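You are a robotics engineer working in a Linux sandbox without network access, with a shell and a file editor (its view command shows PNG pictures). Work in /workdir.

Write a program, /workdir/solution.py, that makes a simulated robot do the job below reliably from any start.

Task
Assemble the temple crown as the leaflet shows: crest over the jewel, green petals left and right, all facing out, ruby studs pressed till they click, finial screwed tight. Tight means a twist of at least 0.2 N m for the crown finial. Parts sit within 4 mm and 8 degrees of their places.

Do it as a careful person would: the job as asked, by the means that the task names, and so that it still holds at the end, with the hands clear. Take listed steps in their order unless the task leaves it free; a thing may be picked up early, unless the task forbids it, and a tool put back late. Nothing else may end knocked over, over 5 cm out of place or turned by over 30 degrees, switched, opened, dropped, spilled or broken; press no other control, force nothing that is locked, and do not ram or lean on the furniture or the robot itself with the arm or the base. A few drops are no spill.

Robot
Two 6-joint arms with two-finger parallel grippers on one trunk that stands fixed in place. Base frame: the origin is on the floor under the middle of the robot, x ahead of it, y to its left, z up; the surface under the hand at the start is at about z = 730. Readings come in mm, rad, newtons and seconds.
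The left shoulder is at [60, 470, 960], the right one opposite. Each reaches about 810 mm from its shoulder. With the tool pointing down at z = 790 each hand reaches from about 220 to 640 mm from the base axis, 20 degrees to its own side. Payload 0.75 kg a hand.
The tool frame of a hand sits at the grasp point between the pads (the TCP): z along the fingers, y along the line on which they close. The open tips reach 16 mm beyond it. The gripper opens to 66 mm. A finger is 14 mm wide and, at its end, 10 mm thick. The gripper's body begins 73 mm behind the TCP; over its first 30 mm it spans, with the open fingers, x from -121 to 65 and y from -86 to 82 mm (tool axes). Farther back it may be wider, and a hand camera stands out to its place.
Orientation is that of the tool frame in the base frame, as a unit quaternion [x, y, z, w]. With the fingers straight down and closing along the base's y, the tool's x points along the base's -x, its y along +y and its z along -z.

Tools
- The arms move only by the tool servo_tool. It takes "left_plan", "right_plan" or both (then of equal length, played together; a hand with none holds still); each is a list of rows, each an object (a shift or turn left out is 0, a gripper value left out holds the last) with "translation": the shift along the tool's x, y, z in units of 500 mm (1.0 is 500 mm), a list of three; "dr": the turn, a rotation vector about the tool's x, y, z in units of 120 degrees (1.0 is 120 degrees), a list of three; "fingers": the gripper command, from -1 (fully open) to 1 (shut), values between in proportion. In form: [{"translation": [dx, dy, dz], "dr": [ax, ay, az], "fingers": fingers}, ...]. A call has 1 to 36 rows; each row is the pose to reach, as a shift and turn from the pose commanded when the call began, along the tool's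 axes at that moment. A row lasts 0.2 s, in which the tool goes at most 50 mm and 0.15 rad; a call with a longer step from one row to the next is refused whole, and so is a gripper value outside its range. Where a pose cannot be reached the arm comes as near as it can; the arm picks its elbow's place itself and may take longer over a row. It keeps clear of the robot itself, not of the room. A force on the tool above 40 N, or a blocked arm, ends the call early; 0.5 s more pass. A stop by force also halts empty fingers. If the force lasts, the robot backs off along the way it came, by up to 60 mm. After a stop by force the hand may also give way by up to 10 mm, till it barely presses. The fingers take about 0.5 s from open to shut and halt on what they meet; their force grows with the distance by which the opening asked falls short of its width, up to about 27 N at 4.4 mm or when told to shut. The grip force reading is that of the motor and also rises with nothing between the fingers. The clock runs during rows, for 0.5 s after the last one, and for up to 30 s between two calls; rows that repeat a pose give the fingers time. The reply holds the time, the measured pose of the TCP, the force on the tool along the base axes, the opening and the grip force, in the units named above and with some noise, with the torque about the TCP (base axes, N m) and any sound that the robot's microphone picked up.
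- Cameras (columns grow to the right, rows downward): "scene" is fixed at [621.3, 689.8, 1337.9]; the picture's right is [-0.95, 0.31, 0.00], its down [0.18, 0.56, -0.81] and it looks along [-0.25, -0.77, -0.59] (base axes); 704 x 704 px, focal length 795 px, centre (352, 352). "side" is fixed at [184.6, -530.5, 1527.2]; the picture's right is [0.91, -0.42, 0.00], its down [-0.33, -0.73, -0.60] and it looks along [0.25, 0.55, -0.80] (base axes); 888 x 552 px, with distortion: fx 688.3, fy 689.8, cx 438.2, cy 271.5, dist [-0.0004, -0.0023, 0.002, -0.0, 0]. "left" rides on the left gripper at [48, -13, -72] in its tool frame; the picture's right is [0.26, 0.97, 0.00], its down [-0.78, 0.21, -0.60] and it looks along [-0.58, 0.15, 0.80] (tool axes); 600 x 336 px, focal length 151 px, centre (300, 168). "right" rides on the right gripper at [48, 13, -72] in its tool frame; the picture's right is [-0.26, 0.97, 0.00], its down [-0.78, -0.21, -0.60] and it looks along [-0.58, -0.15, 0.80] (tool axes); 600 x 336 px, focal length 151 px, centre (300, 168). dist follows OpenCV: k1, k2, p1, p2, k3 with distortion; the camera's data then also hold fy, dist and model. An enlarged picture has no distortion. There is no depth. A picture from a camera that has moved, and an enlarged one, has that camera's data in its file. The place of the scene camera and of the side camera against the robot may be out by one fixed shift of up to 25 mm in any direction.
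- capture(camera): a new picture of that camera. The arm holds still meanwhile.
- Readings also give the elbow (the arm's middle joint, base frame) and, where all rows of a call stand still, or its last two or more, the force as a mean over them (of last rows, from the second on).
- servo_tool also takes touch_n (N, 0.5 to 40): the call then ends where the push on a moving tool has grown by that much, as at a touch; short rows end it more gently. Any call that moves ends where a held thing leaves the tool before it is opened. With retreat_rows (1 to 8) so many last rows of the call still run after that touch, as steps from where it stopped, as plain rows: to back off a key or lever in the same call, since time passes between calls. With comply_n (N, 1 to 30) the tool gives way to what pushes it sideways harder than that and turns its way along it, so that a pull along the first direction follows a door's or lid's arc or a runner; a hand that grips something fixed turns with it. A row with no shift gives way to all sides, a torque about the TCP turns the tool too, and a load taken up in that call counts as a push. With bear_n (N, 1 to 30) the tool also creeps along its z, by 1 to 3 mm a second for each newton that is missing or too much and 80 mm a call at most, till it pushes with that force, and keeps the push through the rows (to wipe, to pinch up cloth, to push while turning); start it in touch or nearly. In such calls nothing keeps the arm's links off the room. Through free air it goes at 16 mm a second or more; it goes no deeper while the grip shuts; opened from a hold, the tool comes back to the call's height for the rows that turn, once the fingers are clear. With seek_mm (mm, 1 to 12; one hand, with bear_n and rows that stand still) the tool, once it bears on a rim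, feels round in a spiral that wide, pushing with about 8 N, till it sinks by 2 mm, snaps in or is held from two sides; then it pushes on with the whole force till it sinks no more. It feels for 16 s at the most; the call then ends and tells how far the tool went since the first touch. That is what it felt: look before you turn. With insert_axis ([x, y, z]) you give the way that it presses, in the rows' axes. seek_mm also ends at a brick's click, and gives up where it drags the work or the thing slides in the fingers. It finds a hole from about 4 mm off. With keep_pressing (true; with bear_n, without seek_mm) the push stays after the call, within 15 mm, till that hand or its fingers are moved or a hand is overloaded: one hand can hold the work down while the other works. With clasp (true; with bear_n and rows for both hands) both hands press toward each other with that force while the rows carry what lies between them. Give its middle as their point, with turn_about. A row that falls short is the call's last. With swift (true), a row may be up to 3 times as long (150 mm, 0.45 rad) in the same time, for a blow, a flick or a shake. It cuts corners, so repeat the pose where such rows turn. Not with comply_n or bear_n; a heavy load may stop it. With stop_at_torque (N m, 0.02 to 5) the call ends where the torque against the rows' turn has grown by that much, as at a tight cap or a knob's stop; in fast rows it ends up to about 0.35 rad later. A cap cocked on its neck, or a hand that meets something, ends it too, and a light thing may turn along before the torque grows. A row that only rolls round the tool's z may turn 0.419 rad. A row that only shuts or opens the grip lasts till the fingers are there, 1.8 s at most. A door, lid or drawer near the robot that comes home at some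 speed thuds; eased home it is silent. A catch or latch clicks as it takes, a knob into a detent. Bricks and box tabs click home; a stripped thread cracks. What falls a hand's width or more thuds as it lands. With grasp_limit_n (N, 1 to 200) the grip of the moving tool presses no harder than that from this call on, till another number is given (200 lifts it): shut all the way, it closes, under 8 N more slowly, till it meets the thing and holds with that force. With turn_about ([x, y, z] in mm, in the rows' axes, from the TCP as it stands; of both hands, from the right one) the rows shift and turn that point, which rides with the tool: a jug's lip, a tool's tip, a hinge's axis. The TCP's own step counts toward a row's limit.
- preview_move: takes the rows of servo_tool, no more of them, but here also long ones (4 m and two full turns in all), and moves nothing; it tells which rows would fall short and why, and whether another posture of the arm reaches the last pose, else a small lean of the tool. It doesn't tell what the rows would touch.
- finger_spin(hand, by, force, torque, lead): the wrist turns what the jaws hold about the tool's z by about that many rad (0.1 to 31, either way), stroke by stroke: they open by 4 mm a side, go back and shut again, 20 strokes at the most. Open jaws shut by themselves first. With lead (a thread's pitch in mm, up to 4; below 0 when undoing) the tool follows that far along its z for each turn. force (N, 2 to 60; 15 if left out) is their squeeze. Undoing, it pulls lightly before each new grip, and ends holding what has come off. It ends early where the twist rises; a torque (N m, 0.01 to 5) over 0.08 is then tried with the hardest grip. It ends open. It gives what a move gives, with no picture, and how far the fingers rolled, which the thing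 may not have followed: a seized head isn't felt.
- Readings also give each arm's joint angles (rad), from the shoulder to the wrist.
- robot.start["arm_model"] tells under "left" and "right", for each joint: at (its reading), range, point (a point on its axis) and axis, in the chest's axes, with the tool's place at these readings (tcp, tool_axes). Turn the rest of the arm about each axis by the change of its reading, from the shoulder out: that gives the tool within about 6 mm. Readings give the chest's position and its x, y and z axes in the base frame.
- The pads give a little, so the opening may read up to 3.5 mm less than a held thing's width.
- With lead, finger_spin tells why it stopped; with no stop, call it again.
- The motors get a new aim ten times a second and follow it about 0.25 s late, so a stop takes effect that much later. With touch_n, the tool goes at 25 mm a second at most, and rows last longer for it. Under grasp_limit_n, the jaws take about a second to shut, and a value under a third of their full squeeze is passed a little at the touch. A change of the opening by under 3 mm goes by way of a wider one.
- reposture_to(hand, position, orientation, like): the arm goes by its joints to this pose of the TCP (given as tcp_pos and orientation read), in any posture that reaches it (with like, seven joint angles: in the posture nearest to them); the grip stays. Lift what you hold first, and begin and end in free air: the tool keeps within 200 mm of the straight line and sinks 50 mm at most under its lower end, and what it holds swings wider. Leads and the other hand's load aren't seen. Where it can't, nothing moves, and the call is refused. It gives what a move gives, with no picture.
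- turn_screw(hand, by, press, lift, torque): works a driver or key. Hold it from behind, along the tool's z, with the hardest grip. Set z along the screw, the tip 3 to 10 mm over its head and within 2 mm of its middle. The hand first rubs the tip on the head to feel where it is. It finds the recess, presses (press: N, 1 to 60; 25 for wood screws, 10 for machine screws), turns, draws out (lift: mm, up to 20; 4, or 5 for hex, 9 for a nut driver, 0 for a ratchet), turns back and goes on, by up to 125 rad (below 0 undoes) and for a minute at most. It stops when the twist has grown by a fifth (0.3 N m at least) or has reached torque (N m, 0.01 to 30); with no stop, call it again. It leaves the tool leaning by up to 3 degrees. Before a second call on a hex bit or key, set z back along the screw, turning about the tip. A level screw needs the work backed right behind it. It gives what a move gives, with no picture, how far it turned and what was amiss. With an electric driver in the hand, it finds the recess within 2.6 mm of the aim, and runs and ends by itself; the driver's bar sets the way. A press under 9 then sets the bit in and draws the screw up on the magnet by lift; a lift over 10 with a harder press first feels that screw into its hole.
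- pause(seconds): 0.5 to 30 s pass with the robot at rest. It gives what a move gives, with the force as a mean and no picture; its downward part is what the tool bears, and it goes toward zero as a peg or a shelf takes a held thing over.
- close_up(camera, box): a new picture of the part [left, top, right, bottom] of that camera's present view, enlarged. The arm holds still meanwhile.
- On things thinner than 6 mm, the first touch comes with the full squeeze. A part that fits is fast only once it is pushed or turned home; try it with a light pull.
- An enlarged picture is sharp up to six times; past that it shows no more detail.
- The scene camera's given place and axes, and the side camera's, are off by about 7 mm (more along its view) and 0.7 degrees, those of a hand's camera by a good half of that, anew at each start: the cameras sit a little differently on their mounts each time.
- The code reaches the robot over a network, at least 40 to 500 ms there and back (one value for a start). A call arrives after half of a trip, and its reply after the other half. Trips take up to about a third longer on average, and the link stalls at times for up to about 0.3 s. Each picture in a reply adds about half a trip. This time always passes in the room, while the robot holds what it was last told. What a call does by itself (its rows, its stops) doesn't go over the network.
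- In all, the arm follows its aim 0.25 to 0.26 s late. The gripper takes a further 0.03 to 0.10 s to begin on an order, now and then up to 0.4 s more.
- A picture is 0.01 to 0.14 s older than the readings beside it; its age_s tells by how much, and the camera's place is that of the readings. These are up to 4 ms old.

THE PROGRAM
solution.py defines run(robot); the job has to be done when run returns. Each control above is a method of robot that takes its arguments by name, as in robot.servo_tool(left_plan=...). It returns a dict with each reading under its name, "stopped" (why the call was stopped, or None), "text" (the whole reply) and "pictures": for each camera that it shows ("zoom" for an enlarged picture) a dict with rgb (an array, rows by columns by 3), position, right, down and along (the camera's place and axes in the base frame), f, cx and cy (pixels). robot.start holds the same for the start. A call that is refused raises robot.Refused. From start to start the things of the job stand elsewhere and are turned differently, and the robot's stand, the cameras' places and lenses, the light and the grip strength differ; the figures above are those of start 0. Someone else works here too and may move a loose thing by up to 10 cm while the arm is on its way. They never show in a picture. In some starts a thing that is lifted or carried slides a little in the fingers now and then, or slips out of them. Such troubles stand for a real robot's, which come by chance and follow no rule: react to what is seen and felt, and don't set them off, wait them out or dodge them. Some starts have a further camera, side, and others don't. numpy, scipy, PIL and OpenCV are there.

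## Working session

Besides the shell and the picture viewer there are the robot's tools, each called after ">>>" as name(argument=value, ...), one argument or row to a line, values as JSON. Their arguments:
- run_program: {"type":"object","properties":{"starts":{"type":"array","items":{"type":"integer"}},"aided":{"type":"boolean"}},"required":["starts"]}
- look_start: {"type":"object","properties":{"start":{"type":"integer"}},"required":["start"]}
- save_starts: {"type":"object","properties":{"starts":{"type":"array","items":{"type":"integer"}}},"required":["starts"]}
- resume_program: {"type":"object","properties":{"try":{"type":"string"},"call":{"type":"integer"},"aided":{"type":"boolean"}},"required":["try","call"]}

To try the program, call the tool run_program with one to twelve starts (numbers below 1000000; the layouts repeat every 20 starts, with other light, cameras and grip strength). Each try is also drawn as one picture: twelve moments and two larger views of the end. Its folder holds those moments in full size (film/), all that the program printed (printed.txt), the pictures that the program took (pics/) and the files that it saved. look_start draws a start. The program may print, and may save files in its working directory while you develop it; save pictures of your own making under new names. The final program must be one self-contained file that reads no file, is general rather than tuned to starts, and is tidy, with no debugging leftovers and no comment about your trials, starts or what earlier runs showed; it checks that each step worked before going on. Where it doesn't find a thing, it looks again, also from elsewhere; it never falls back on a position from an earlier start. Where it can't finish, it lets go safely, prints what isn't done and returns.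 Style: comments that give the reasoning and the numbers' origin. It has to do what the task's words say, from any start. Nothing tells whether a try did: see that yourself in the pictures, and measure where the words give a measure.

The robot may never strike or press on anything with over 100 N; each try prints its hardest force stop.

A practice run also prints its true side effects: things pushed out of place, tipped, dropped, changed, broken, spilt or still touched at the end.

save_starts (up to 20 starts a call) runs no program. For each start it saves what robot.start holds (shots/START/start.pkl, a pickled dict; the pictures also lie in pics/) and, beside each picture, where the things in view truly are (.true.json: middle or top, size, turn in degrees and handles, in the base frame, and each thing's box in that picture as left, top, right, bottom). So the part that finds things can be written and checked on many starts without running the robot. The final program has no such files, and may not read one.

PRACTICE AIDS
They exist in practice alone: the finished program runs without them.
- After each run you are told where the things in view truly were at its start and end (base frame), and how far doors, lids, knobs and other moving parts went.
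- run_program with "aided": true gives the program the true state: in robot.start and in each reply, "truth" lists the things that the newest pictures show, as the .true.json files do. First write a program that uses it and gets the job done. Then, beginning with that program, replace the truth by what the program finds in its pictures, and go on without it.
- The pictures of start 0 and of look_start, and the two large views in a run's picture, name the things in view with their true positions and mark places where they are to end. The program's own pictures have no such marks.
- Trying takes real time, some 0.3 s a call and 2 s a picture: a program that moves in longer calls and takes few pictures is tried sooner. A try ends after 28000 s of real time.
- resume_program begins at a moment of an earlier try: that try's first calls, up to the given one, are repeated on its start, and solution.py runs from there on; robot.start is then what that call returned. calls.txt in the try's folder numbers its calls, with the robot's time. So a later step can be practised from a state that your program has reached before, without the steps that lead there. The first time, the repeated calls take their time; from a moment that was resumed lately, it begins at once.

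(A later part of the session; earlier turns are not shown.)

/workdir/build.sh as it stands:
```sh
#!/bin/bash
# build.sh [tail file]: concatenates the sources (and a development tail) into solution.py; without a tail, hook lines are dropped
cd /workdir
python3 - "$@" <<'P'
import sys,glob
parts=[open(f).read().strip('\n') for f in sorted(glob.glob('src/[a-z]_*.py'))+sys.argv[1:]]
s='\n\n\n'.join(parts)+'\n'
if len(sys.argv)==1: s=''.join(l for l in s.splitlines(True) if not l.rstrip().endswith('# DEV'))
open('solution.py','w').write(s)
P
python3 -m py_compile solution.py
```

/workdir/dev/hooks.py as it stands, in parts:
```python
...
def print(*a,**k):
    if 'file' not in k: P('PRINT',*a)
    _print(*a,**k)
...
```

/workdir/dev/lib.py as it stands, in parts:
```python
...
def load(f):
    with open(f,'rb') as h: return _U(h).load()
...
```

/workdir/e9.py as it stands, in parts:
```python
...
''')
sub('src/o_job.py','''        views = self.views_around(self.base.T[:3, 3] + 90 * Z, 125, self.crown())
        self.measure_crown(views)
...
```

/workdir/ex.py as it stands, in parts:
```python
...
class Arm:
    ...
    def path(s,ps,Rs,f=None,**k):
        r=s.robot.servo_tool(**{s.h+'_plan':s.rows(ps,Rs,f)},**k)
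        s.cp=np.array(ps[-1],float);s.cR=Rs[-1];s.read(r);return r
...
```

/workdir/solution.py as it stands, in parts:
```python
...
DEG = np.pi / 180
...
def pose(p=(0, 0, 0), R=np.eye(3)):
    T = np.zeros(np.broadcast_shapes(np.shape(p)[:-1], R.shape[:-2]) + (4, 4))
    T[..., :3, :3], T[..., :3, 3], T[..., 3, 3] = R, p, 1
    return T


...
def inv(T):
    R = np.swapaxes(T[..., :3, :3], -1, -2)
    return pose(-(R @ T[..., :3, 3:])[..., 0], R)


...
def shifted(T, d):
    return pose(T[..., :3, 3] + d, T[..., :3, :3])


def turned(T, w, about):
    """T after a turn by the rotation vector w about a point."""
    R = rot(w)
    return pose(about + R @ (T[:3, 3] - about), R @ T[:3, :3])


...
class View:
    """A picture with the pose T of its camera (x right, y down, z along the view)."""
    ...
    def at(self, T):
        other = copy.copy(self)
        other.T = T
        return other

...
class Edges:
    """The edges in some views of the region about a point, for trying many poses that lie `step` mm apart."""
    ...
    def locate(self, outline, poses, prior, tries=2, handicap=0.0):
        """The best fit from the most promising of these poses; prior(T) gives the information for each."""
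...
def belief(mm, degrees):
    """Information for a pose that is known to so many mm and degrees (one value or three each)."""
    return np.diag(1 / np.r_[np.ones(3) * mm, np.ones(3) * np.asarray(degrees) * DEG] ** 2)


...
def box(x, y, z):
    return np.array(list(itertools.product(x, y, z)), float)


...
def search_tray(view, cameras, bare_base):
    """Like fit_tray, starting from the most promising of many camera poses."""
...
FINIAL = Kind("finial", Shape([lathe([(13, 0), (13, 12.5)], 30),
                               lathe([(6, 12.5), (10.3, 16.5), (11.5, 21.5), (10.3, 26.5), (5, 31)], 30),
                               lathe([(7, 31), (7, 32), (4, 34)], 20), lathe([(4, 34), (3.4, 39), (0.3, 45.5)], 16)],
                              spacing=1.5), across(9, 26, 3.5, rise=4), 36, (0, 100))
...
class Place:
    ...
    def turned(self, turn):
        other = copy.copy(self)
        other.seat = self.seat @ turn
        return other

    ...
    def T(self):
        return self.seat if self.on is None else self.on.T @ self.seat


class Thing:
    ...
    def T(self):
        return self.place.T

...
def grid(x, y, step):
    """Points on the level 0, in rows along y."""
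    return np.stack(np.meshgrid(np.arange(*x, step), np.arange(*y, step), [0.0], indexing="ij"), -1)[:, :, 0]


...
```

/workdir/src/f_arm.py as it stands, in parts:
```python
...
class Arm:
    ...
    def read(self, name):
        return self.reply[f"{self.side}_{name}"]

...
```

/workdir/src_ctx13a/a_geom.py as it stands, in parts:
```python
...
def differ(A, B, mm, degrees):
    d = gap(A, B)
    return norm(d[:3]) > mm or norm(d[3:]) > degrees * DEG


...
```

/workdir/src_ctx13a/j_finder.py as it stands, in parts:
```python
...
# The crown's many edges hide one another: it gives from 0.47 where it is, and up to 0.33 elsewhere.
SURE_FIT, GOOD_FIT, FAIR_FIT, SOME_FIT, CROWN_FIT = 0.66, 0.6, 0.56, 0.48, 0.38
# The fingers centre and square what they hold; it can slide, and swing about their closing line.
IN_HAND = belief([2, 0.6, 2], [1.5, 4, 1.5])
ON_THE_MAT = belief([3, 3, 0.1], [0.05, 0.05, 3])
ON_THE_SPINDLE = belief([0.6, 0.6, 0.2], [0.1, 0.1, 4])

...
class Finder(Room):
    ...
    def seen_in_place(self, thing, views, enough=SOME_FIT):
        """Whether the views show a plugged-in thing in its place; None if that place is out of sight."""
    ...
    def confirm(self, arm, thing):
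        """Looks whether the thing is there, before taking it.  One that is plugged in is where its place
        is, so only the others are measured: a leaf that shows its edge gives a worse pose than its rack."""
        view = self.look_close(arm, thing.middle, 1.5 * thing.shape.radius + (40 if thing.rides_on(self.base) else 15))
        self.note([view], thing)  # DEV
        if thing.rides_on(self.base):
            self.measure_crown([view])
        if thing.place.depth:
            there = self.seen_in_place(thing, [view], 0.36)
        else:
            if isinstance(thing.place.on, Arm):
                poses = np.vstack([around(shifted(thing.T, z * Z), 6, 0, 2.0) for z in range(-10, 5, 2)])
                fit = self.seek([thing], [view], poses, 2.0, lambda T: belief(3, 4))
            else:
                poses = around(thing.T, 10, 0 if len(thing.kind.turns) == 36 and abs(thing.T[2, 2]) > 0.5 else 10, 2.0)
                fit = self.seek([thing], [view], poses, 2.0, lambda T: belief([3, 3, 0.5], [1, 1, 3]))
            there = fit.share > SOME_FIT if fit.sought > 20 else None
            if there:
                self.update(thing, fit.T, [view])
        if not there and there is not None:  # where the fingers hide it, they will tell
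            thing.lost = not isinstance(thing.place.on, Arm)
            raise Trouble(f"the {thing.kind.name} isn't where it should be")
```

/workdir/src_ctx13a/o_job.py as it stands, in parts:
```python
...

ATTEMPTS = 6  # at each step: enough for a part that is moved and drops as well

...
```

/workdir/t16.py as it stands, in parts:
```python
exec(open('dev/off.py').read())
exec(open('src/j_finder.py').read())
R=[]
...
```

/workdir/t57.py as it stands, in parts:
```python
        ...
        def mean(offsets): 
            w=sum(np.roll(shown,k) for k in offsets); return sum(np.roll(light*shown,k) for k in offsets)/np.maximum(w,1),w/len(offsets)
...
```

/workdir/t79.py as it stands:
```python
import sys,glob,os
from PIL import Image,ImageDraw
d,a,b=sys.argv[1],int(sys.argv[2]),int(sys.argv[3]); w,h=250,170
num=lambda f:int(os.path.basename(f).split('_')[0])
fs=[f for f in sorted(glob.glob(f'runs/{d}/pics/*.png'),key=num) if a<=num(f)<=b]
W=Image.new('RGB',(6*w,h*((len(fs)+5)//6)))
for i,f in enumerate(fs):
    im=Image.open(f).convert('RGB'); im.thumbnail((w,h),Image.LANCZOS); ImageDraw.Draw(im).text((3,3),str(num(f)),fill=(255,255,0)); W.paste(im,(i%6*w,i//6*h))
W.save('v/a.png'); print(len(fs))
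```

View /workdir/v/a.png

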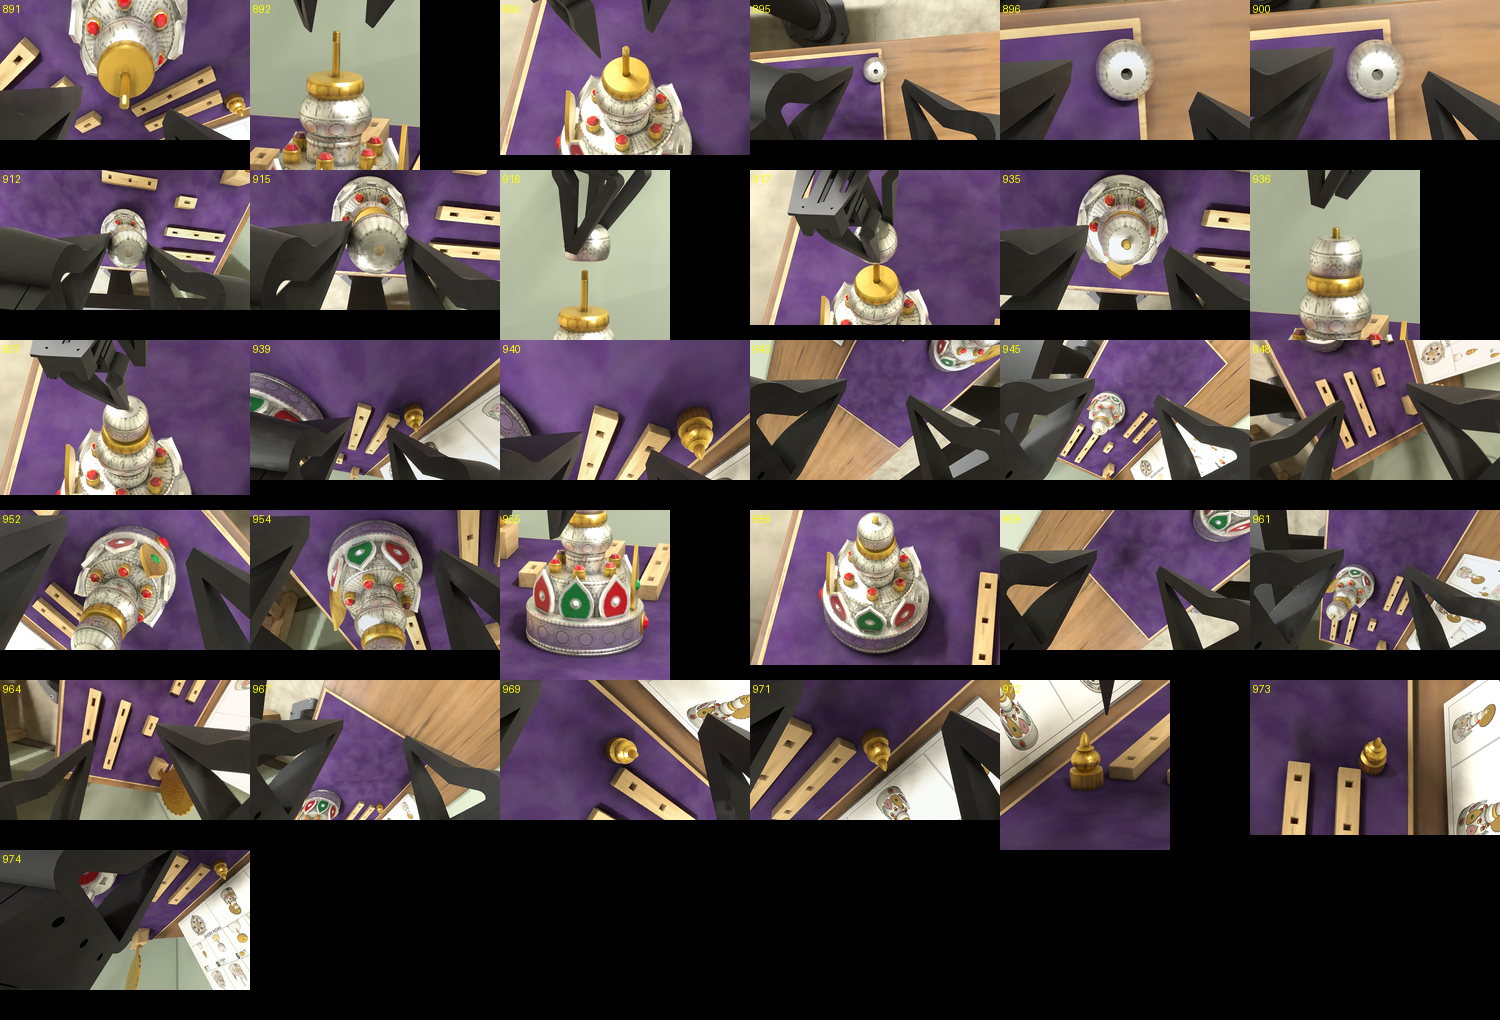

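```bash
cd /workdir && cat > t80.py <<'EOF'
import json,numpy as np,importlib,sys
from PIL import Image
from solution import *
def pic(d,n):
    p=json.load(open(f'runs/{d}/pics/{n}_zoom.json')); p['rgb']=np.array(Image.open(f'runs/{d}/pics/{n}_zoom.png').convert('RGB')); return View(p)
tray=pose([392,-26,745]); d='030_start155'
def contrast_up(v,g):
    o=copy.copy(v); o.rgb=(255*(v.rgb/255.)**g).astype(np.uint8); return o
for wide,close in ((878,(879,883)),(902,(903,907)),(926,(927,)),(944,(945,949))):
    w=pic(d,wide); w=w.at(inv(tray)@w.told); doubt=np.arange(-8,9,2)
    cams=np.array([turned(w.T,x*DEG,w.T[:3,3]) for x in box(doubt,doubt,doubt)])
    cams=np.vstack([shifted(cams,s) for s in box((-8,0,8),(-8,0,8),(0,))])
    f,fit=search_tray(w,cams,False); C=f.T@inv(w.T); print(wide,'tray',round(fit.share,2),fit.hits)
    for n in close:
        v=pic(d,n); v=v.at(C@inv(tray)@v.told)
        for g in (1,):
            poses=shifted(pose(),grid((160,230),(80,170),2.0).reshape(-1,3))
            fit=Edges([v],np.array([195,120,20.]),2.0).locate(FINIAL.shape.outline,poses,lambda T:belief([3,3,3],[1,1,3]),3)
            print('  ',n,g,fit.hits,fit.sought,round(fit.share,2),fit.T[:3,3].round(1),'mean level',v.rgb.mean().round())
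EOF
python t80.py
```

```text
878 tray 0.52 108
   879 1 136 267 0.51 [ 2.007e+02  1.132e+02 -1.000e-01] mean level 75.0
   883 1 106 258 0.41 [ 2.023e+02  1.108e+02 -2.000e-01] mean level 57.0
902 tray 0.91 64
   903 1 136 265 0.51 [200.  114.2   1.4] mean level 77.0
   907 1 122 259 0.47 [202.8 113.9   1.1] mean level 68.0
926 tray 0.55 134
   927 1 112 266 0.42 [201.  112.4  -0.5] mean level 71.0
944 tray 0.47 70
   945 1 174 286 0.61 [199.6 111.8  -2. ] mean level 67.0
   949 1 183 247 0.74 [200.1 110.8   3.2] mean level 71.0
```

```bash
cd /workdir && python t79.py 030_start144 905 1075; grep -v -E "servo_tool$|close_up$" runs/030_start144/calls.txt | head
```

```text
37
1 0.2 s capture
941 1474.5 s reposture_to
```

View /workdir/v/a.png

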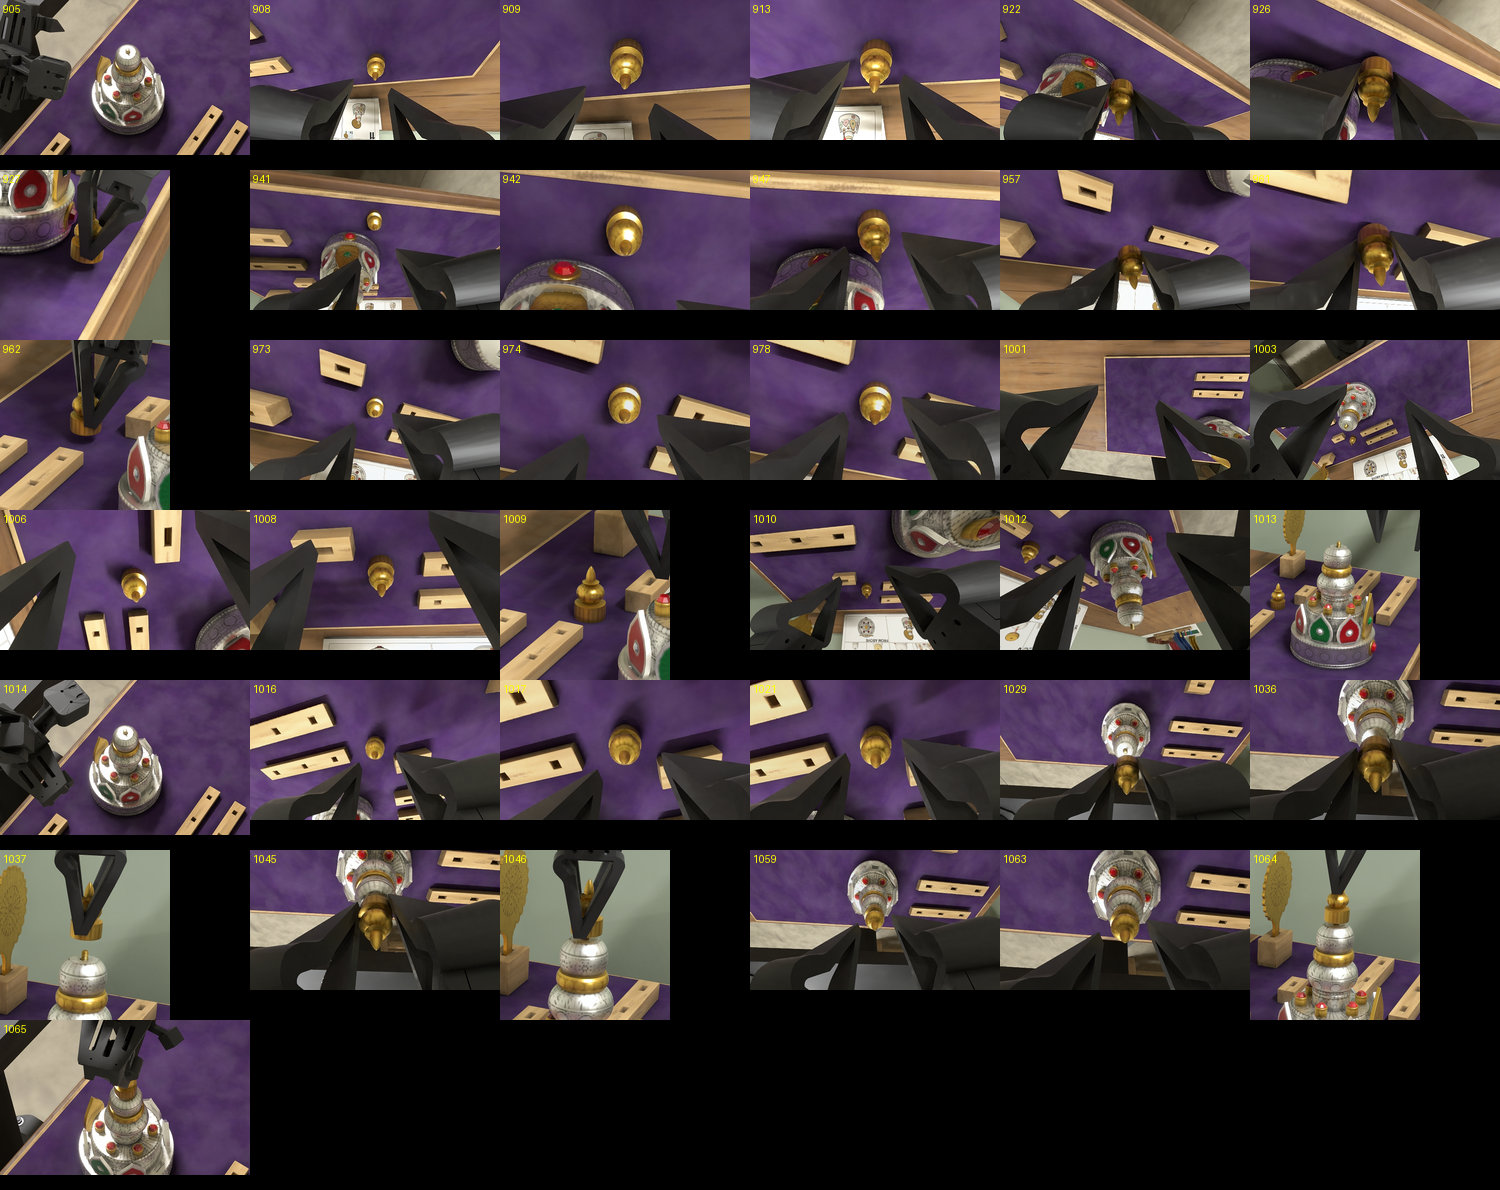

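```bash
cd /workdir && sed -n '922,948p' runs/030_start144/calls.txt | tr '\n' ';'; echo; python - <<'EOF'
import glob,os
fs=sorted(int(os.path.basename(f).split('_')[0]) for f in glob.glob('/workdir/runs/030_start148/pics/*.png'))
print([f for f in fs if 430<f<860])
EOF
python t79.py 030_start148 500 760
```

```text
922 1452.1 s close_up;923 1453.8 s servo_tool;924 1454.7 s servo_tool;925 1455.6 s servo_tool;926 1457.2 s servo_tool;927 1458.4 s servo_tool;928 1459.4 s servo_tool;929 1460.3 s servo_tool;930 1461.3 s servo_tool;931 1462.8 s servo_tool;932 1464.0 s servo_tool;933 1464.9 s servo_tool;934 1465.9 s servo_tool;935 1466.8 s servo_tool;936 1468.2 s servo_tool;937 1469.5 s servo_tool;938 1470.7 s servo_tool;939 1472.5 s servo_tool;940 1473.5 s servo_tool;941 1474.5 s reposture_to;942 1478.5 s servo_tool;943 1485.3 s servo_tool;944 1485.5 s close_up;945 1491.7 s servo_tool;946 1491.9 s close_up;947 1495.9 s servo_tool;948 1500.1 s servo_tool;
[431, 441, 444, 445, 446, 463, 464, 465, 468, 469, 473, 483, 486, 488, 489, 513, 514, 515, 518, 519, 523, 532, 536, 537, 538, 553, 554, 555, 559, 560, 563, 572, 576, 577, 592, 593, 595, 596, 600, 608, 612, 613, 634, 635, 637, 638, 655, 656, 660, 675, 679, 680, 683, 687, 688, 705, 706, 708, 709, 713, 723, 727, 728, 743, 744, 747, 748, 752, 761, 764, 765, 766, 769, 774, 775, 776, 793, 795, 796, 799, 800, 804, 814, 818, 819, 820, 836, 837, 838, 840, 841, 845, 854, 857, 858, 859]
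53
```

View /workdir/v/a.png

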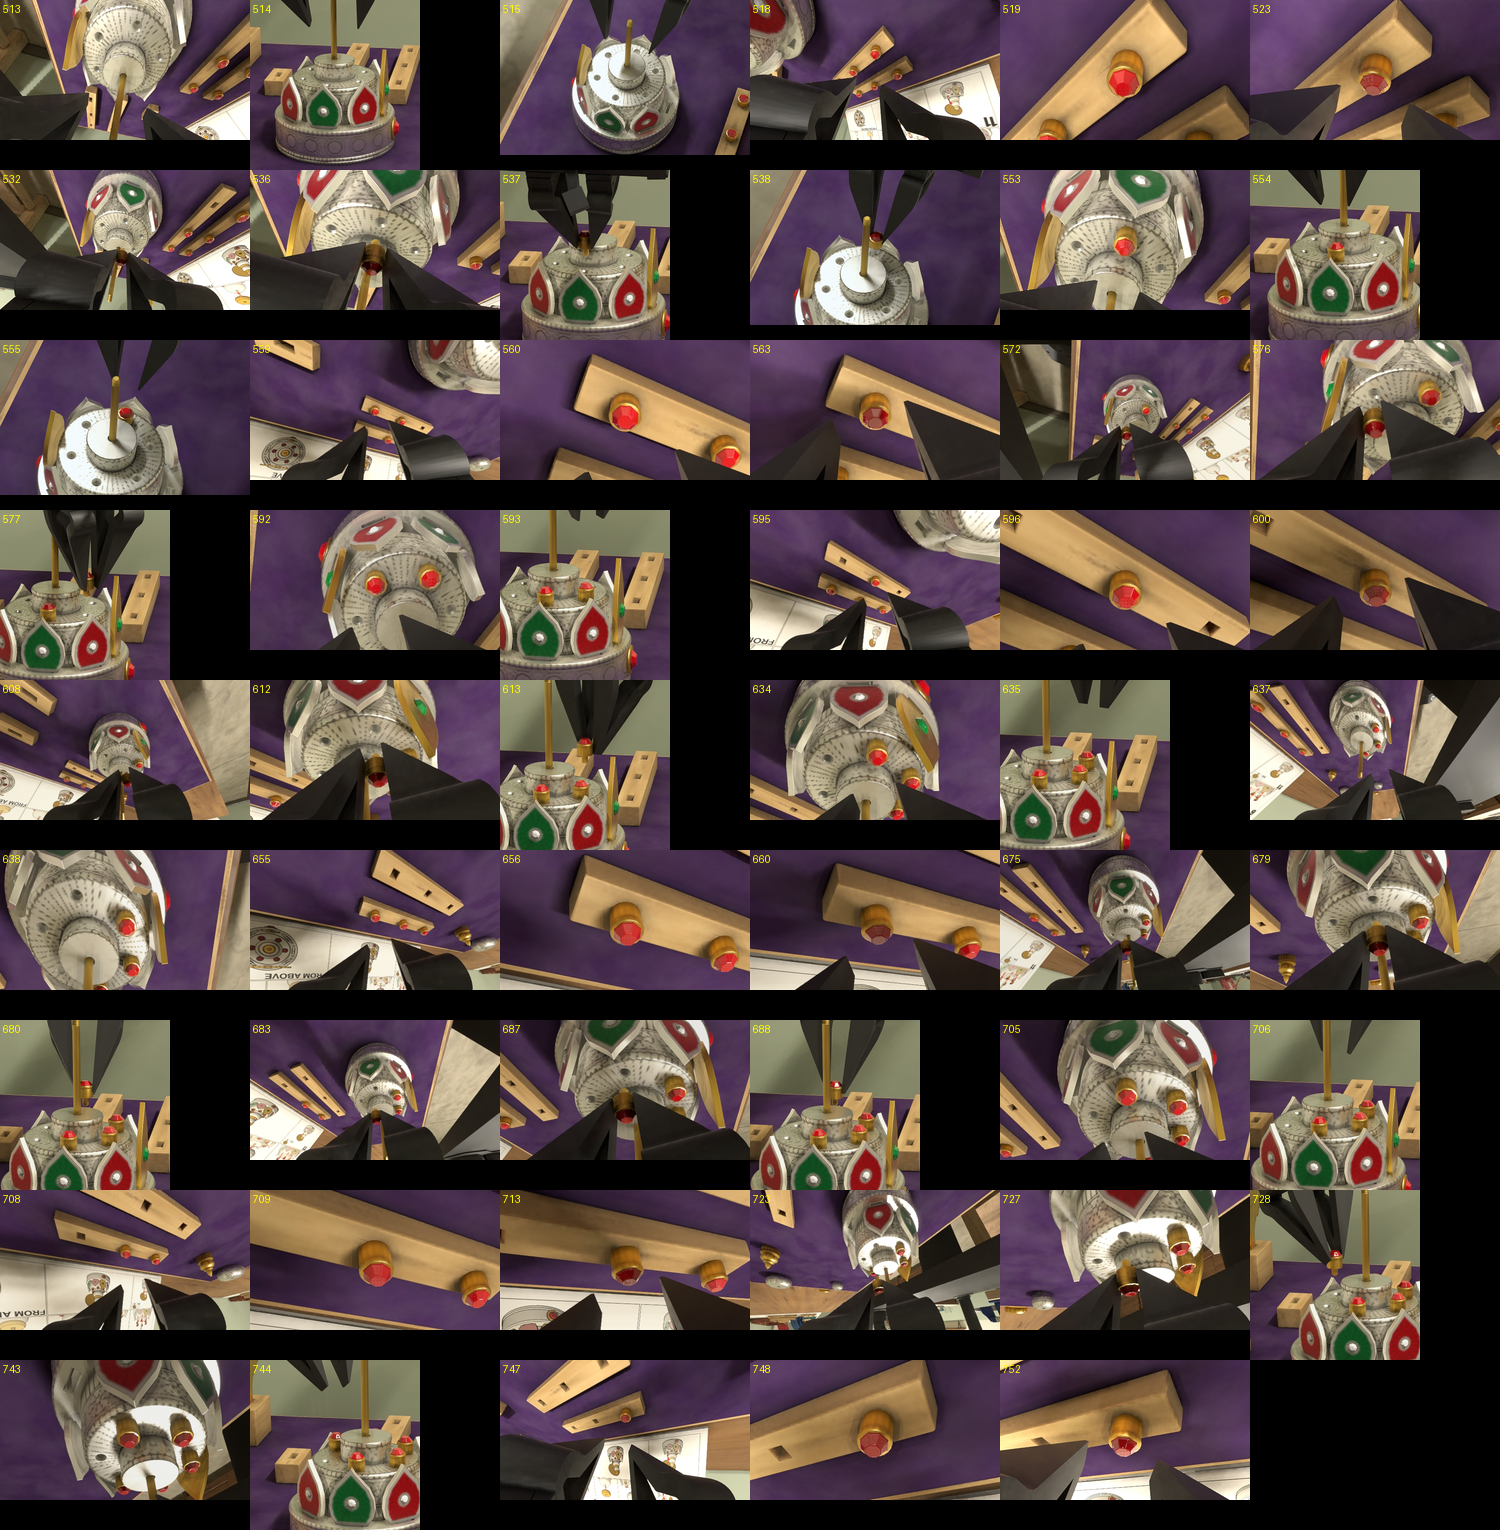

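```bash
cd /workdir && cp -r src src_ctx13b && python - <<'EOF'
def sub(f,a,b):
    s=open(f).read(); assert s.count(a)==1,(f,a,s.count(a)); open(f,'w').write(s.replace(a,b))
sub('src/j_finder.py','''SURE_FIT, GOOD_FIT, FAIR_FIT, SOME_FIT, CROWN_FIT = 0.66, 0.6, 0.56, 0.48, 0.38
''','''SURE_FIT, GOOD_FIT, FAIR_FIT, SOME_FIT, CROWN_FIT = 0.66, 0.6, 0.56, 0.48, 0.38
# In the hand's shade a part's foot is as dark as the mat, which leaves 0.4 of its outline; the empty
# mat gives under 0.25.  So little will do for a part that is just where it was expected.
FAINT_FIT = 0.34
''')
sub('src/j_finder.py','''self.seen_in_place(thing, [view], 0.36)''','''self.seen_in_place(thing, [view], FAINT_FIT)''')
sub('src/j_finder.py','''            there = fit.share > SOME_FIT if fit.sought > 20 else None
''','''            there = fit.share > (SOME_FIT if differ(thing.T, fit.T, 4, 10) else FAINT_FIT) if fit.sought > 20 else None
''')
sub('src/o_job.py','ATTEMPTS = 6 ','ATTEMPTS = 8 ')
EOF
cat src/a_geom.py | sed -n 30,200p; cat src/g_parts.py
```

```text
# ---------------------------------------------------------------------------------------------
# Poses: 4 x 4 matrices
# ---------------------------------------------------------------------------------------------

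def unit(v):
    return v / np.maximum(np.linalg.norm(v, axis=-1, keepdims=True), 1e-9)


def norm(v):
    return float(np.linalg.norm(v))


def rot(v):
    return cv2.Rodrigues(np.asarray(v, float))[0]


def rotvec(R):
    return Rotation.from_matrix(R).as_rotvec()


def plane_turn(a, i, j):
    """Rotations by the angles a (one or many) that carry axis i toward axis j."""
    R = np.zeros(np.shape(a) + (3, 3)) + np.eye(3)
    R[..., i, i] = R[..., j, j] = np.cos(a)
    R[..., j, i], R[..., i, j] = np.sin(a), -np.sin(a)
    return R


def ry(a):
    return plane_turn(a, 2, 0)


def rz(a):
    return plane_turn(a, 0, 1)


def pose(p=(0, 0, 0), R=np.eye(3)):
    T = np.zeros(np.broadcast_shapes(np.shape(p)[:-1], R.shape[:-2]) + (4, 4))
    T[..., :3, :3], T[..., :3, 3], T[..., 3, 3] = R, p, 1
    return T


def small(x):
    """The pose for a shift x[:3] and a rotation vector x[3:6]."""
    return pose(x[:3], rot(x[3:6]))


def inv(T):
    R = np.swapaxes(T[..., :3, :3], -1, -2)
    return pose(-(R @ T[..., :3, 3:])[..., 0], R)


def apply(T, P):
    return np.asarray(P, float) @ T[:3, :3].T + T[:3, 3]


def shifted(T, d):
    return pose(T[..., :3, 3] + d, T[..., :3, :3])


def turned(T, w, about):
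    """T after a turn by the rotation vector w about a point."""
    R = rot(w)
    return pose(about + R @ (T[:3, 3] - about), R @ T[:3, :3])


def gap(A, B):
    """Shift and rotation vector that lead from A to B, along the outer axes."""
    turn = B[..., :3, :3] @ np.swapaxes(A[..., :3, :3], -1, -2)
    return np.concatenate([B[..., :3, 3] - A[..., :3, 3], rotvec(turn)], -1)


def differ(A, B, mm, degrees):
    d = gap(A, B)
    return norm(d[:3]) > mm or norm(d[3:]) > degrees * DEG


def between(A, B, t):
    d = gap(A, B) * t
    return pose(A[:3, 3] + d[:3], rot(d[3:]) @ A[:3, :3])


def heading(a):
    return np.stack([np.cos(a), np.sin(a), np.zeros_like(a)], -1)


def leaning(yaw, lean):
    """Tool axes with the closing line level and the camera toward `yaw`.

    A positive lean moves the wrist toward the camera's side, which brings the camera down."""
    return rz(yaw) @ ry(lean) @ np.diag([1.0, -1, -1])
# ---------------------------------------------------------------------------------------------
# The parts, measured in close-ups.  A part's origin is where it bears when assembled.
# ---------------------------------------------------------------------------------------------

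def hole(x, y, z, radius=3.5):
    return circle(np.array([x, y, z]), radius, 14, ANY)


def grip(point, R, overlap):
    """Tool pose with the axes R whose fingertips reach so far beyond a point."""
    return pose(point - R @ (TIP - overlap * Z), R)


class Kind:
    """A sort of part.  grips: (tool pose in the part's frame, width there) for each way to hold it.
    turns: in how many yaws it looks the same, 36 standing for any.  tilts: the angles about its y
    at which it rests on level ground."""

    def __init__(self, name, shape, grips, turns=1, tilts=(0,)):
        self.name, self.shape = name, shape
        self.grips, self.widths = (np.array(column) for column in zip(*grips))
        self.turns = pose(R=rz(np.arange(turns) * 2 * np.pi / turns))
        self.stances = [rz(yaw * DEG) @ ry(tilt * DEG) for tilt in tilts
                        for yaw in range(0, 360 if tilt % 180 else 360 // turns, 15)]

    def held(self, grip, width):
        """The same kind with no other grip than this."""
        return Kind(self.name, self.shape, [(grip, width)], len(self.turns))


def blade(half_width, height):
    """The pointed outline that the petals and the crest share."""
    profile = np.array([(0.7, 0), (0.92, 0.15), (1, 0.35), (0.9, 0.55), (0.66, 0.72), (0, 1)])
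    return plate(profile * [half_width, height])


def leaf(name, pieces, height, edges):
    """A flat part with its face toward -x and a 14 x 15 mm tab.  It is held by its faces at this
    height; one that lies flat is held by its edges, at this (height, width)."""
    grips = [(grip(height * Z, leaning(yaw, lean), 3), 4.0)
             for yaw in (-90 * DEG, 90 * DEG) for lean in np.arange(-45, 46, 7.5) * DEG]
    grips += [(grip(edges[0] * Z, leaning(yaw, lean), 1.2), edges[1])
              for yaw in (0, np.pi) for lean in (-90 * DEG, 90 * DEG)]
    return Kind(name, Shape(pieces + [plate([(5.5, -15), (7, -13.5), (7, 0)])], spacing=1.2), grips, 1, (90, -90))


def across(height, width, overlap, yaws=(0,), rise=0.0):
    """Grips across a round part's axis, from all sides; `rise` keeps a leaning tip's corner up."""
    return [(grip((height + rise * abs(np.sin(lean))) * Z, leaning(yaw * DEG, lean), overlap), width)
            for yaw in yaws for lean in np.arange(-180, 180, 7.5) * DEG]


def off_centre(grips, mm):
    """Adds steep grips with the fingers so far out to the side that they lean to, for tight places."""
    return grips + [(T @ pose(side * mm * X), width) for T, width in grips for side in (1, -1)
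                    if T[2, 2] < -np.cos(16 * DEG) and side * T[2, 0] < 0.01]


def bead(name, profile, overlap, rise=0.0, tilts=(0, 180)):
    """A tier or ring with a 7 mm hole down its middle, held where it is widest."""
    radius, height = max(profile)
    shape = Shape([lathe(profile)], np.vstack([hole(0, 0, 0), hole(0, 0, profile[-1][1])]))
    return Kind(name, shape, across(height, 2 * radius, overlap, rise=rise), 36, tilts)


STUD_CIRCLE, WIDE_SHOULDER = 33.0, 38.0
STUD_HOLES = STUD_CIRCLE * heading(np.arange(30, 360, 60) * DEG) + WIDE_SHOULDER * Z
BASE = Kind("base", Shape([lathe([(BASE_RADIUS, 0), (BASE_RADIUS, BASE_TOP)], 60),
                           lathe([(SPINDLE_RADIUS, BASE_TOP), (SPINDLE_RADIUS, SPINDLE_TOP)], 16)], SLOT_MOUTHS),
            across(20, 2 * BASE_RADIUS, 5))
# The leaves are held above their jewels, which end 24 mm (petals) and 32 mm (crest) over the tab.
RED_PETAL = leaf("red petal", [blade(18, 46)], 33, (16, 36))
GREEN_PETAL = leaf("green petal", [blade(18, 46)], 33, (16, 36))
CREST = leaf("crest", [blade(19, 68)], 41, (23, 38))
HALO = leaf("halo", [plate([(48.5 * np.sin(a), 92.5 - 48.5 * np.cos(a)) for a in np.arange(0, 181, 10) * DEG]),
                     plate([(9, 0), (9, 50)])], 105, (30, 18))
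WIDE_TIER = Kind("wide tier",
                 Shape([lathe([(44.7, 0), (45.1, 20), (44.5, 34), (42.7, WIDE_SHOULDER)], 60),
                        lathe([(20, WIDE_SHOULDER), (20, 56)])],
                       np.vstack([hole(0, 0, 56)] + [hole(*p, 4.0) for p in STUD_HOLES])),
                 [g for g in across(49, 40, 5, range(0, 60, 10)) if g[0][2, 2] < -0.6], 6)
ROUND_TIER = bead("round tier", [(19.3, 0), (25.5, 9), (27.2, 14), (27.25, 17.5), (26.1, 23), (23.2, 28), (18, 32)], 8)
# The ring is the same both ways up.
RING = bead("beaded ring", [(19.3, 0), (21, 3.5), (21.6, 6.5), (21, 9.5), (19.3, 13)], 3, 4, [0])
SMALL_TIER = bead("small tier", [(17.3, 0), (19.1, 5), (19.8, 10), (19.5, 15), (18, 20), (15.2, 24), (12.1, 27)], 5)
STUD = Kind("ruby stud", Shape([lathe([(6.5, 0), (6.5, 8.5)], 20), lathe([(5.5, 8.5), (5.5, 10.5), (3, 13.3)], 20),
                                lathe([(2.5, -7), (2.5, 0)], 12)], spacing=1.0),
            off_centre(across(7.5, 13, 3.5, rise=5), 3.5), 36, [90])
FINIAL = Kind("finial", Shape([lathe([(13, 0), (13, 12.5)], 30),
                               lathe([(6, 12.5), (10.3, 16.5), (11.5, 21.5), (10.3, 26.5), (5, 31)], 30),
                               lathe([(7, 31), (7, 32), (4, 34)], 20), lathe([(4, 34), (3.4, 39), (0.3, 45.5)], 16)],
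                              spacing=1.5), across(9, 26, 3.5, rise=4), 36, (0, 100))
LEAVES, BEADS = (RED_PETAL, GREEN_PETAL, CREST, HALO), (ROUND_TIER, RING, SMALL_TIER)
# Points on what is red or green on a face: the petals' enamel, and the jewels of crest and base.
ENAMEL = np.array([[-2, -10, 16], [-2, 10, 16], [-2, 0, 31], [-2, -5, 7], [-2, 5, 7]], float)
FACES = {RED_PETAL: ENAMEL, GREEN_PETAL: ENAMEL, CREST: box([-3.5], (-1.5, 0, 1.5), (24.5, 27.5)),
         BASE: box([-65], (-2, 0, 2), (16, 20))}
RUBY = box((-3, -1, 1, 3), (-3, -1, 1, 3), [10.5])  # points inside a stud's stone
HALF_TURN = pose(R=rz(np.pi))


class Place:
    """Where a part can sit: its pose on a carrier (None for the tray), how deep it goes in to get
    there, and how far the tool may lean from the upright there."""

    def __init__(self, on, seat, depth=0.0, lean=53 * DEG):
        self.on, self.seat, self.depth, self.lean = on, seat, depth, lean
        self.origin = self  # stays with the copies that differ only in yaw, or by a measurement

    def turned(self, turn):
        other = copy.copy(self)
        other.seat = self.seat @ turn
        return other

    @property
    def T(self):
        return self.seat if self.on is None else self.on.T @ self.seat


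class Thing:
    """A part and where it is, or was before it got lost; one in a hand has that arm for a carrier."""

    def __init__(self, kind, place):
        self.kind, self.shape, self.place, self.lost = kind, kind.shape, place, place is None
        self.hold = None   # the grip by which it was taken last
        self.haunts = []   # the places that it may have dropped into, if it has left the fingers
        self.fast = False  # whether it has snapped in, or is screwed tight

    @property
    def T(self):
        return self.place.T

    @property
    def middle(self):
        return apply(self.T, self.shape.middle)

    def move(self, T):
        """Notes that it is at the pose T, on the same carrier."""
        self.place = copy.copy(self.place)
        self.place.seat = T if self.place.on is None else inv(self.place.on.T) @ T

    def rides_on(self, other):
        on = self.place and self.place.on
        return on is other or isinstance(on, Thing) and on.rides_on(other)


def in_rack(x, y, z, depth):
    return Place(None, pose([x, y, z]), depth)


PETAL_RACKS = [in_rack(x, y, 20, 15) for y in (-150, -220, -290) for x in (-50, 20)]
CREST_RACK, HALO_STAND = in_rack(100, -160, 20, 15), in_rack(175, -275, 20, 35)
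STUD_RACKS = [in_rack(x, y, 12, 7) for x in (180, 130) for y in (-50, 0, 50)]
```

```bash
cd /workdir && cat src/c_shape.py src/e_hand.py; sed -n 1,30p src/d_tray.py
```

```text
# ---------------------------------------------------------------------------------------------
# Shapes: unions of convex pieces, which give outlines, hide things and stand in the way
# ---------------------------------------------------------------------------------------------

def box(x, y, z):
    return np.array(list(itertools.product(x, y, z)), float)


def plate(profile, thickness=4.0):
    """Corners of a flat piece across x, from (half width, z) pairs."""
    return np.vstack([box((-thickness / 2, thickness / 2), (-w, w), [z]) for w, z in profile])


def lathe(profile, sides=40):
    """Corners of a piece that is round about z, from (radius, z) pairs."""
    return np.vstack([r * heading(np.arange(sides) * 2 * np.pi / sides) + z * Z for r, z in profile])


def depth_outside(planes, P):
    """How far points are outside a convex piece (a little less off its edges); below 0 inside."""
    return (P @ planes[:, :3].T + planes[:, 3]).max(-1)


def passage(planes, start, way):
    """Where the lines start + t * way enter and leave a convex piece; they miss it unless in this order."""
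    speed = way @ planes[:, :3].T
    speed = np.where(np.abs(speed) < 1e-9, 1e-9, speed)
    t = -(start @ planes[:, :3].T + planes[:, 3]) / speed
    return np.where(speed < 0, t, -np.inf).max(-1), np.where(speed > 0, t, np.inf).min(-1)


def crosses(planes, eye, P):
    """Which sight lines from the eye to the points go through a convex piece."""
    enters, leaves = passage(planes, eye, P - eye)
    return np.maximum(enters, 0) < np.minimum(leaves, 1)


def scatter(triangles, spacing):
    """Points all over these triangles."""
    points = []
    for corners in triangles:
        n = int(np.ptp(corners, axis=0).max() / spacing) + 1
        points.append(np.array([(i, j, n - i - j) for i in range(n + 1) for j in range(n + 1 - i)]) @ corners / n)
    return np.vstack(points)


class Shape:
    """pieces: corner points of each convex piece.  marks: outline rows of holes and slots in faces
    that look along +z, or along -z where they lie at the very bottom.  spacing: of the outline's
    points.  blur: how far beyond its model the real thing may hide something."""

    def __init__(self, pieces, marks=np.zeros((0, 10)), spacing=2.0, blur=0.5):
        self.pieces, self.planes, self.marks, self.blur = pieces, [], marks, blur
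        edges, faces, owners, surface = [], [], [], []
        for index, corners in enumerate(pieces):
            hull = ConvexHull(corners)
            self.planes.append(np.unique(hull.equations.round(4), axis=0))
            for i, k in itertools.product(range(len(hull.simplices)), range(3)):
                j = hull.neighbors[i, k]
                a, b = corners[np.delete(hull.simplices[i], k)]
                n1, n2 = hull.equations[[i, j], :3]
                if i < j and n1 @ n2 < 0.9999:
                    count = int(norm(b - a) / spacing) + 1
                    edges.append(line(a, b, count, unit(n1 + n2), ANY))
                    faces += [(n1, n2)] * count
                    owners += [index] * count
            surface.append(scatter(corners[hull.simplices], 2 * spacing))
        edges, faces, owners = np.vstack(edges), np.array(faces), np.array(owners)
        # An edge that runs along or into another piece isn't one of the whole.
        free = np.all([(owners == i) | (depth_outside(planes, edges[:, :3]) > 0.2)
                       for i, planes in enumerate(self.planes)], 0)
        self.edges, self.faces, self.owners = edges[free], faces[free], owners[free]
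        self.sharp = (self.faces[:, 0] * self.faces[:, 1]).sum(1) < np.cos(35 * DEG)
        points = np.vstack(pieces + surface)
        self.points = points[np.unique((points / (2 * spacing)).round(), axis=0, return_index=True)[1]]
        self.low, self.high = points.min(0), points.max(0)
        self.middle = (self.low + self.high) / 2
        self.radius = np.linalg.norm(points - self.middle, axis=1).max()

    def outline(self, eye):
        """The contour, the sharp edges and the marks that show from there."""
        facing = np.einsum("nij,nj->ni", self.faces, eye - self.edges[:, :3]) > 0
        shown = (facing[:, 0] != facing[:, 1]) | (facing[:, 0] & self.sharp)
        up = np.where(self.marks[:, 2] > self.low[2], 1, -1)
        marks = self.marks[up * unit(eye - self.marks[:, :3])[:, 2] > 0.15]
        E, owners = np.vstack([self.edges[shown], marks]), np.r_[self.owners[shown], [-1] * len(marks)]
        for i, planes in enumerate(self.planes if len(self.planes) > 1 else ()):
            seen = (owners == i) | ~crosses(planes + [0, 0, 0, 0.1], eye, E[:, :3])
            E, owners = E[seen], owners[seen]
        return E

    def hides(self, T, eye, P):
        """Which points the shape at the pose T hides from the eye."""
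        back = inv(T)
        eye, P = apply(back, eye), apply(back, P)
        way, middle = unit(P - eye), self.middle - eye
        near = np.flatnonzero(middle @ middle - (way @ middle) ** 2 < (self.radius + self.blur) ** 2)
        hidden = np.zeros(len(P), bool)
        for planes in self.planes if len(near) else ():
            # Stopping 3 mm short leaves the points in sight that merely lie on the shape.
            hidden[near] |= crosses(planes - [0, 0, 0, self.blur], eye, P[near] - 3 * way[near])
        return hidden
# ---------------------------------------------------------------------------------------------
# The hand's shape in the tool frame, measured in pictures that each hand took of the other
# ---------------------------------------------------------------------------------------------

TIP = 16.0 * Z  # the middle of the fingertips' ends


def finger(side):
    """The finger on the +y or -y side when shut; the cuts are at z = 16, -35, -52 and -73."""
    tip, middle = TIP + box((-7.5, 8), (0, 5.5 * side), [0]), box((-22, 17), (3 * side, 25 * side), [-35])
    root = box((-29, 26), (3 * side, 28 * side), (-52, -73))
    return Shape([np.vstack([tip, middle]), np.vstack([middle, root])], blur=1.5)


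FINGERS = {side: finger(side) for side in (1, -1)}
# The fingers' rail and its plate, the two camera housings, and the wrist.
HAND_BODY = Shape([box((-22, 22), (-86, 86), (-73, -105)), box((-36, 36), (-50, 50), (-95, -105)),
                   box((-121, -30), (-25, 25), (-93, -160)), box((30, 65), (-25, 25), (-70, -105)),
                   box((-40, 40), (-45, 45), (-100, -235))], spacing=5, blur=10)
LINK = Shape([box((-35, 35), (-35, 35), (-30, 330))], spacing=15, blur=10)  # upper arm or forearm


def finger_points(width):
    return np.vstack([shape.points + side * width / 2 * Y for side, shape in FINGERS.items()])
# ---------------------------------------------------------------------------------------------
# The tray.  All measures come from outlines fitted to many pictures.
# ---------------------------------------------------------------------------------------------

TRAY = "tray"  # as the owner of its racks
BASE_RADIUS, BASE_TOP, SLOT_RADIUS = 62.0, 36.0, 52.0
SPINDLE_RADIUS, SPINDLE_TOP = 3.0, 171.0
MAT = (-119.0, 239.0, -363.6, 363.6)  # x from, x to, y from, y to
TABLE = -15.0                         # the table's level under the mat
MAT_HEIGHT = 730.0 - TABLE            # over the floor
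# Racks: middle x, y, half length along x, along y, height.
RACKS = np.array([[-50, -220, 12, 95, 20], [20, -220, 12, 95, 20], [100, -160, 12, 25, 20],
                  [175, -275, 15, 30, 40], [130, 0, 11, 70, 12], [180, 0, 11, 70, 12]], float)
SLAB = Shape([box((MAT[0] - 6, MAT[1] + 6), (MAT[2] - 6, MAT[3] + 6), (TABLE, 0))], spacing=100, blur=0)
RACK_SHAPES = [Shape([box((x - hx, x + hx), (y - hy, y + hy), (0, height))], spacing=20, blur=0)
               for x, y, hx, hy, height in RACKS]


def rack_edges():
    """The racks' edges, each with the normals of its two faces."""
    E, faces = [], []
    for x, y, hx, hy, height in RACKS:
        half = np.array([hx, hy, (height - 1) / 2])  # the lowest mm is lost in the mat's shadow
        middle = np.array([x, y, height - half[2]])
        for k, a, b in itertools.product(range(3), (-1, 1), (-1, 1)):
            along, n1, n2 = np.eye(3)[k], a * np.eye(3)[k - 1], b * np.eye(3)[k - 2]
            centre, reach = middle + (n1 + n2) * half, along * (half - 1)
            count = int(half[k] / 3.5) + 1
            E.append(line(centre - reach, centre + reach, count, n1 + n2, ON_MAT))
            faces += [(n1, n2)] * count
```

```bash
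cd /workdir && sed -i 's/^FAINT_FIT = 0.34/FAINT_FIT = 0.35/' src/j_finder.py && ./build.sh && diff clean_v2.py solution.py; awk 'length>120' solution.py | head; python -c "import solution" && cp solution.py clean_v3.py; grep -n -E "open\(|pickle|import os|# DEV" solution.py
```

```text
1474a1475,1477
> # In the hand's shade a part's foot is as dark as the mat, which leaves 0.4 of its outline; the empty
> # mat gives under 0.25.  So little will do for a part that is just where it was expected.
> FAINT_FIT = 0.35
1623c1626
<             there = self.seen_in_place(thing, [view], 0.36)
---
>             there = self.seen_in_place(thing, [view], FAINT_FIT)
1631c1634
<             there = fit.share > SOME_FIT if fit.sought > 20 else None
---
>             there = fit.share > (SOME_FIT if differ(thing.T, fit.T, 4, 10) else FAINT_FIT) if fit.sought > 20 else None
2333c2336
< ATTEMPTS = 6  # at each step: enough for a part that is moved and drops as well
---
> ATTEMPTS = 8  # at each step: enough for a part that is moved and drops as well
```

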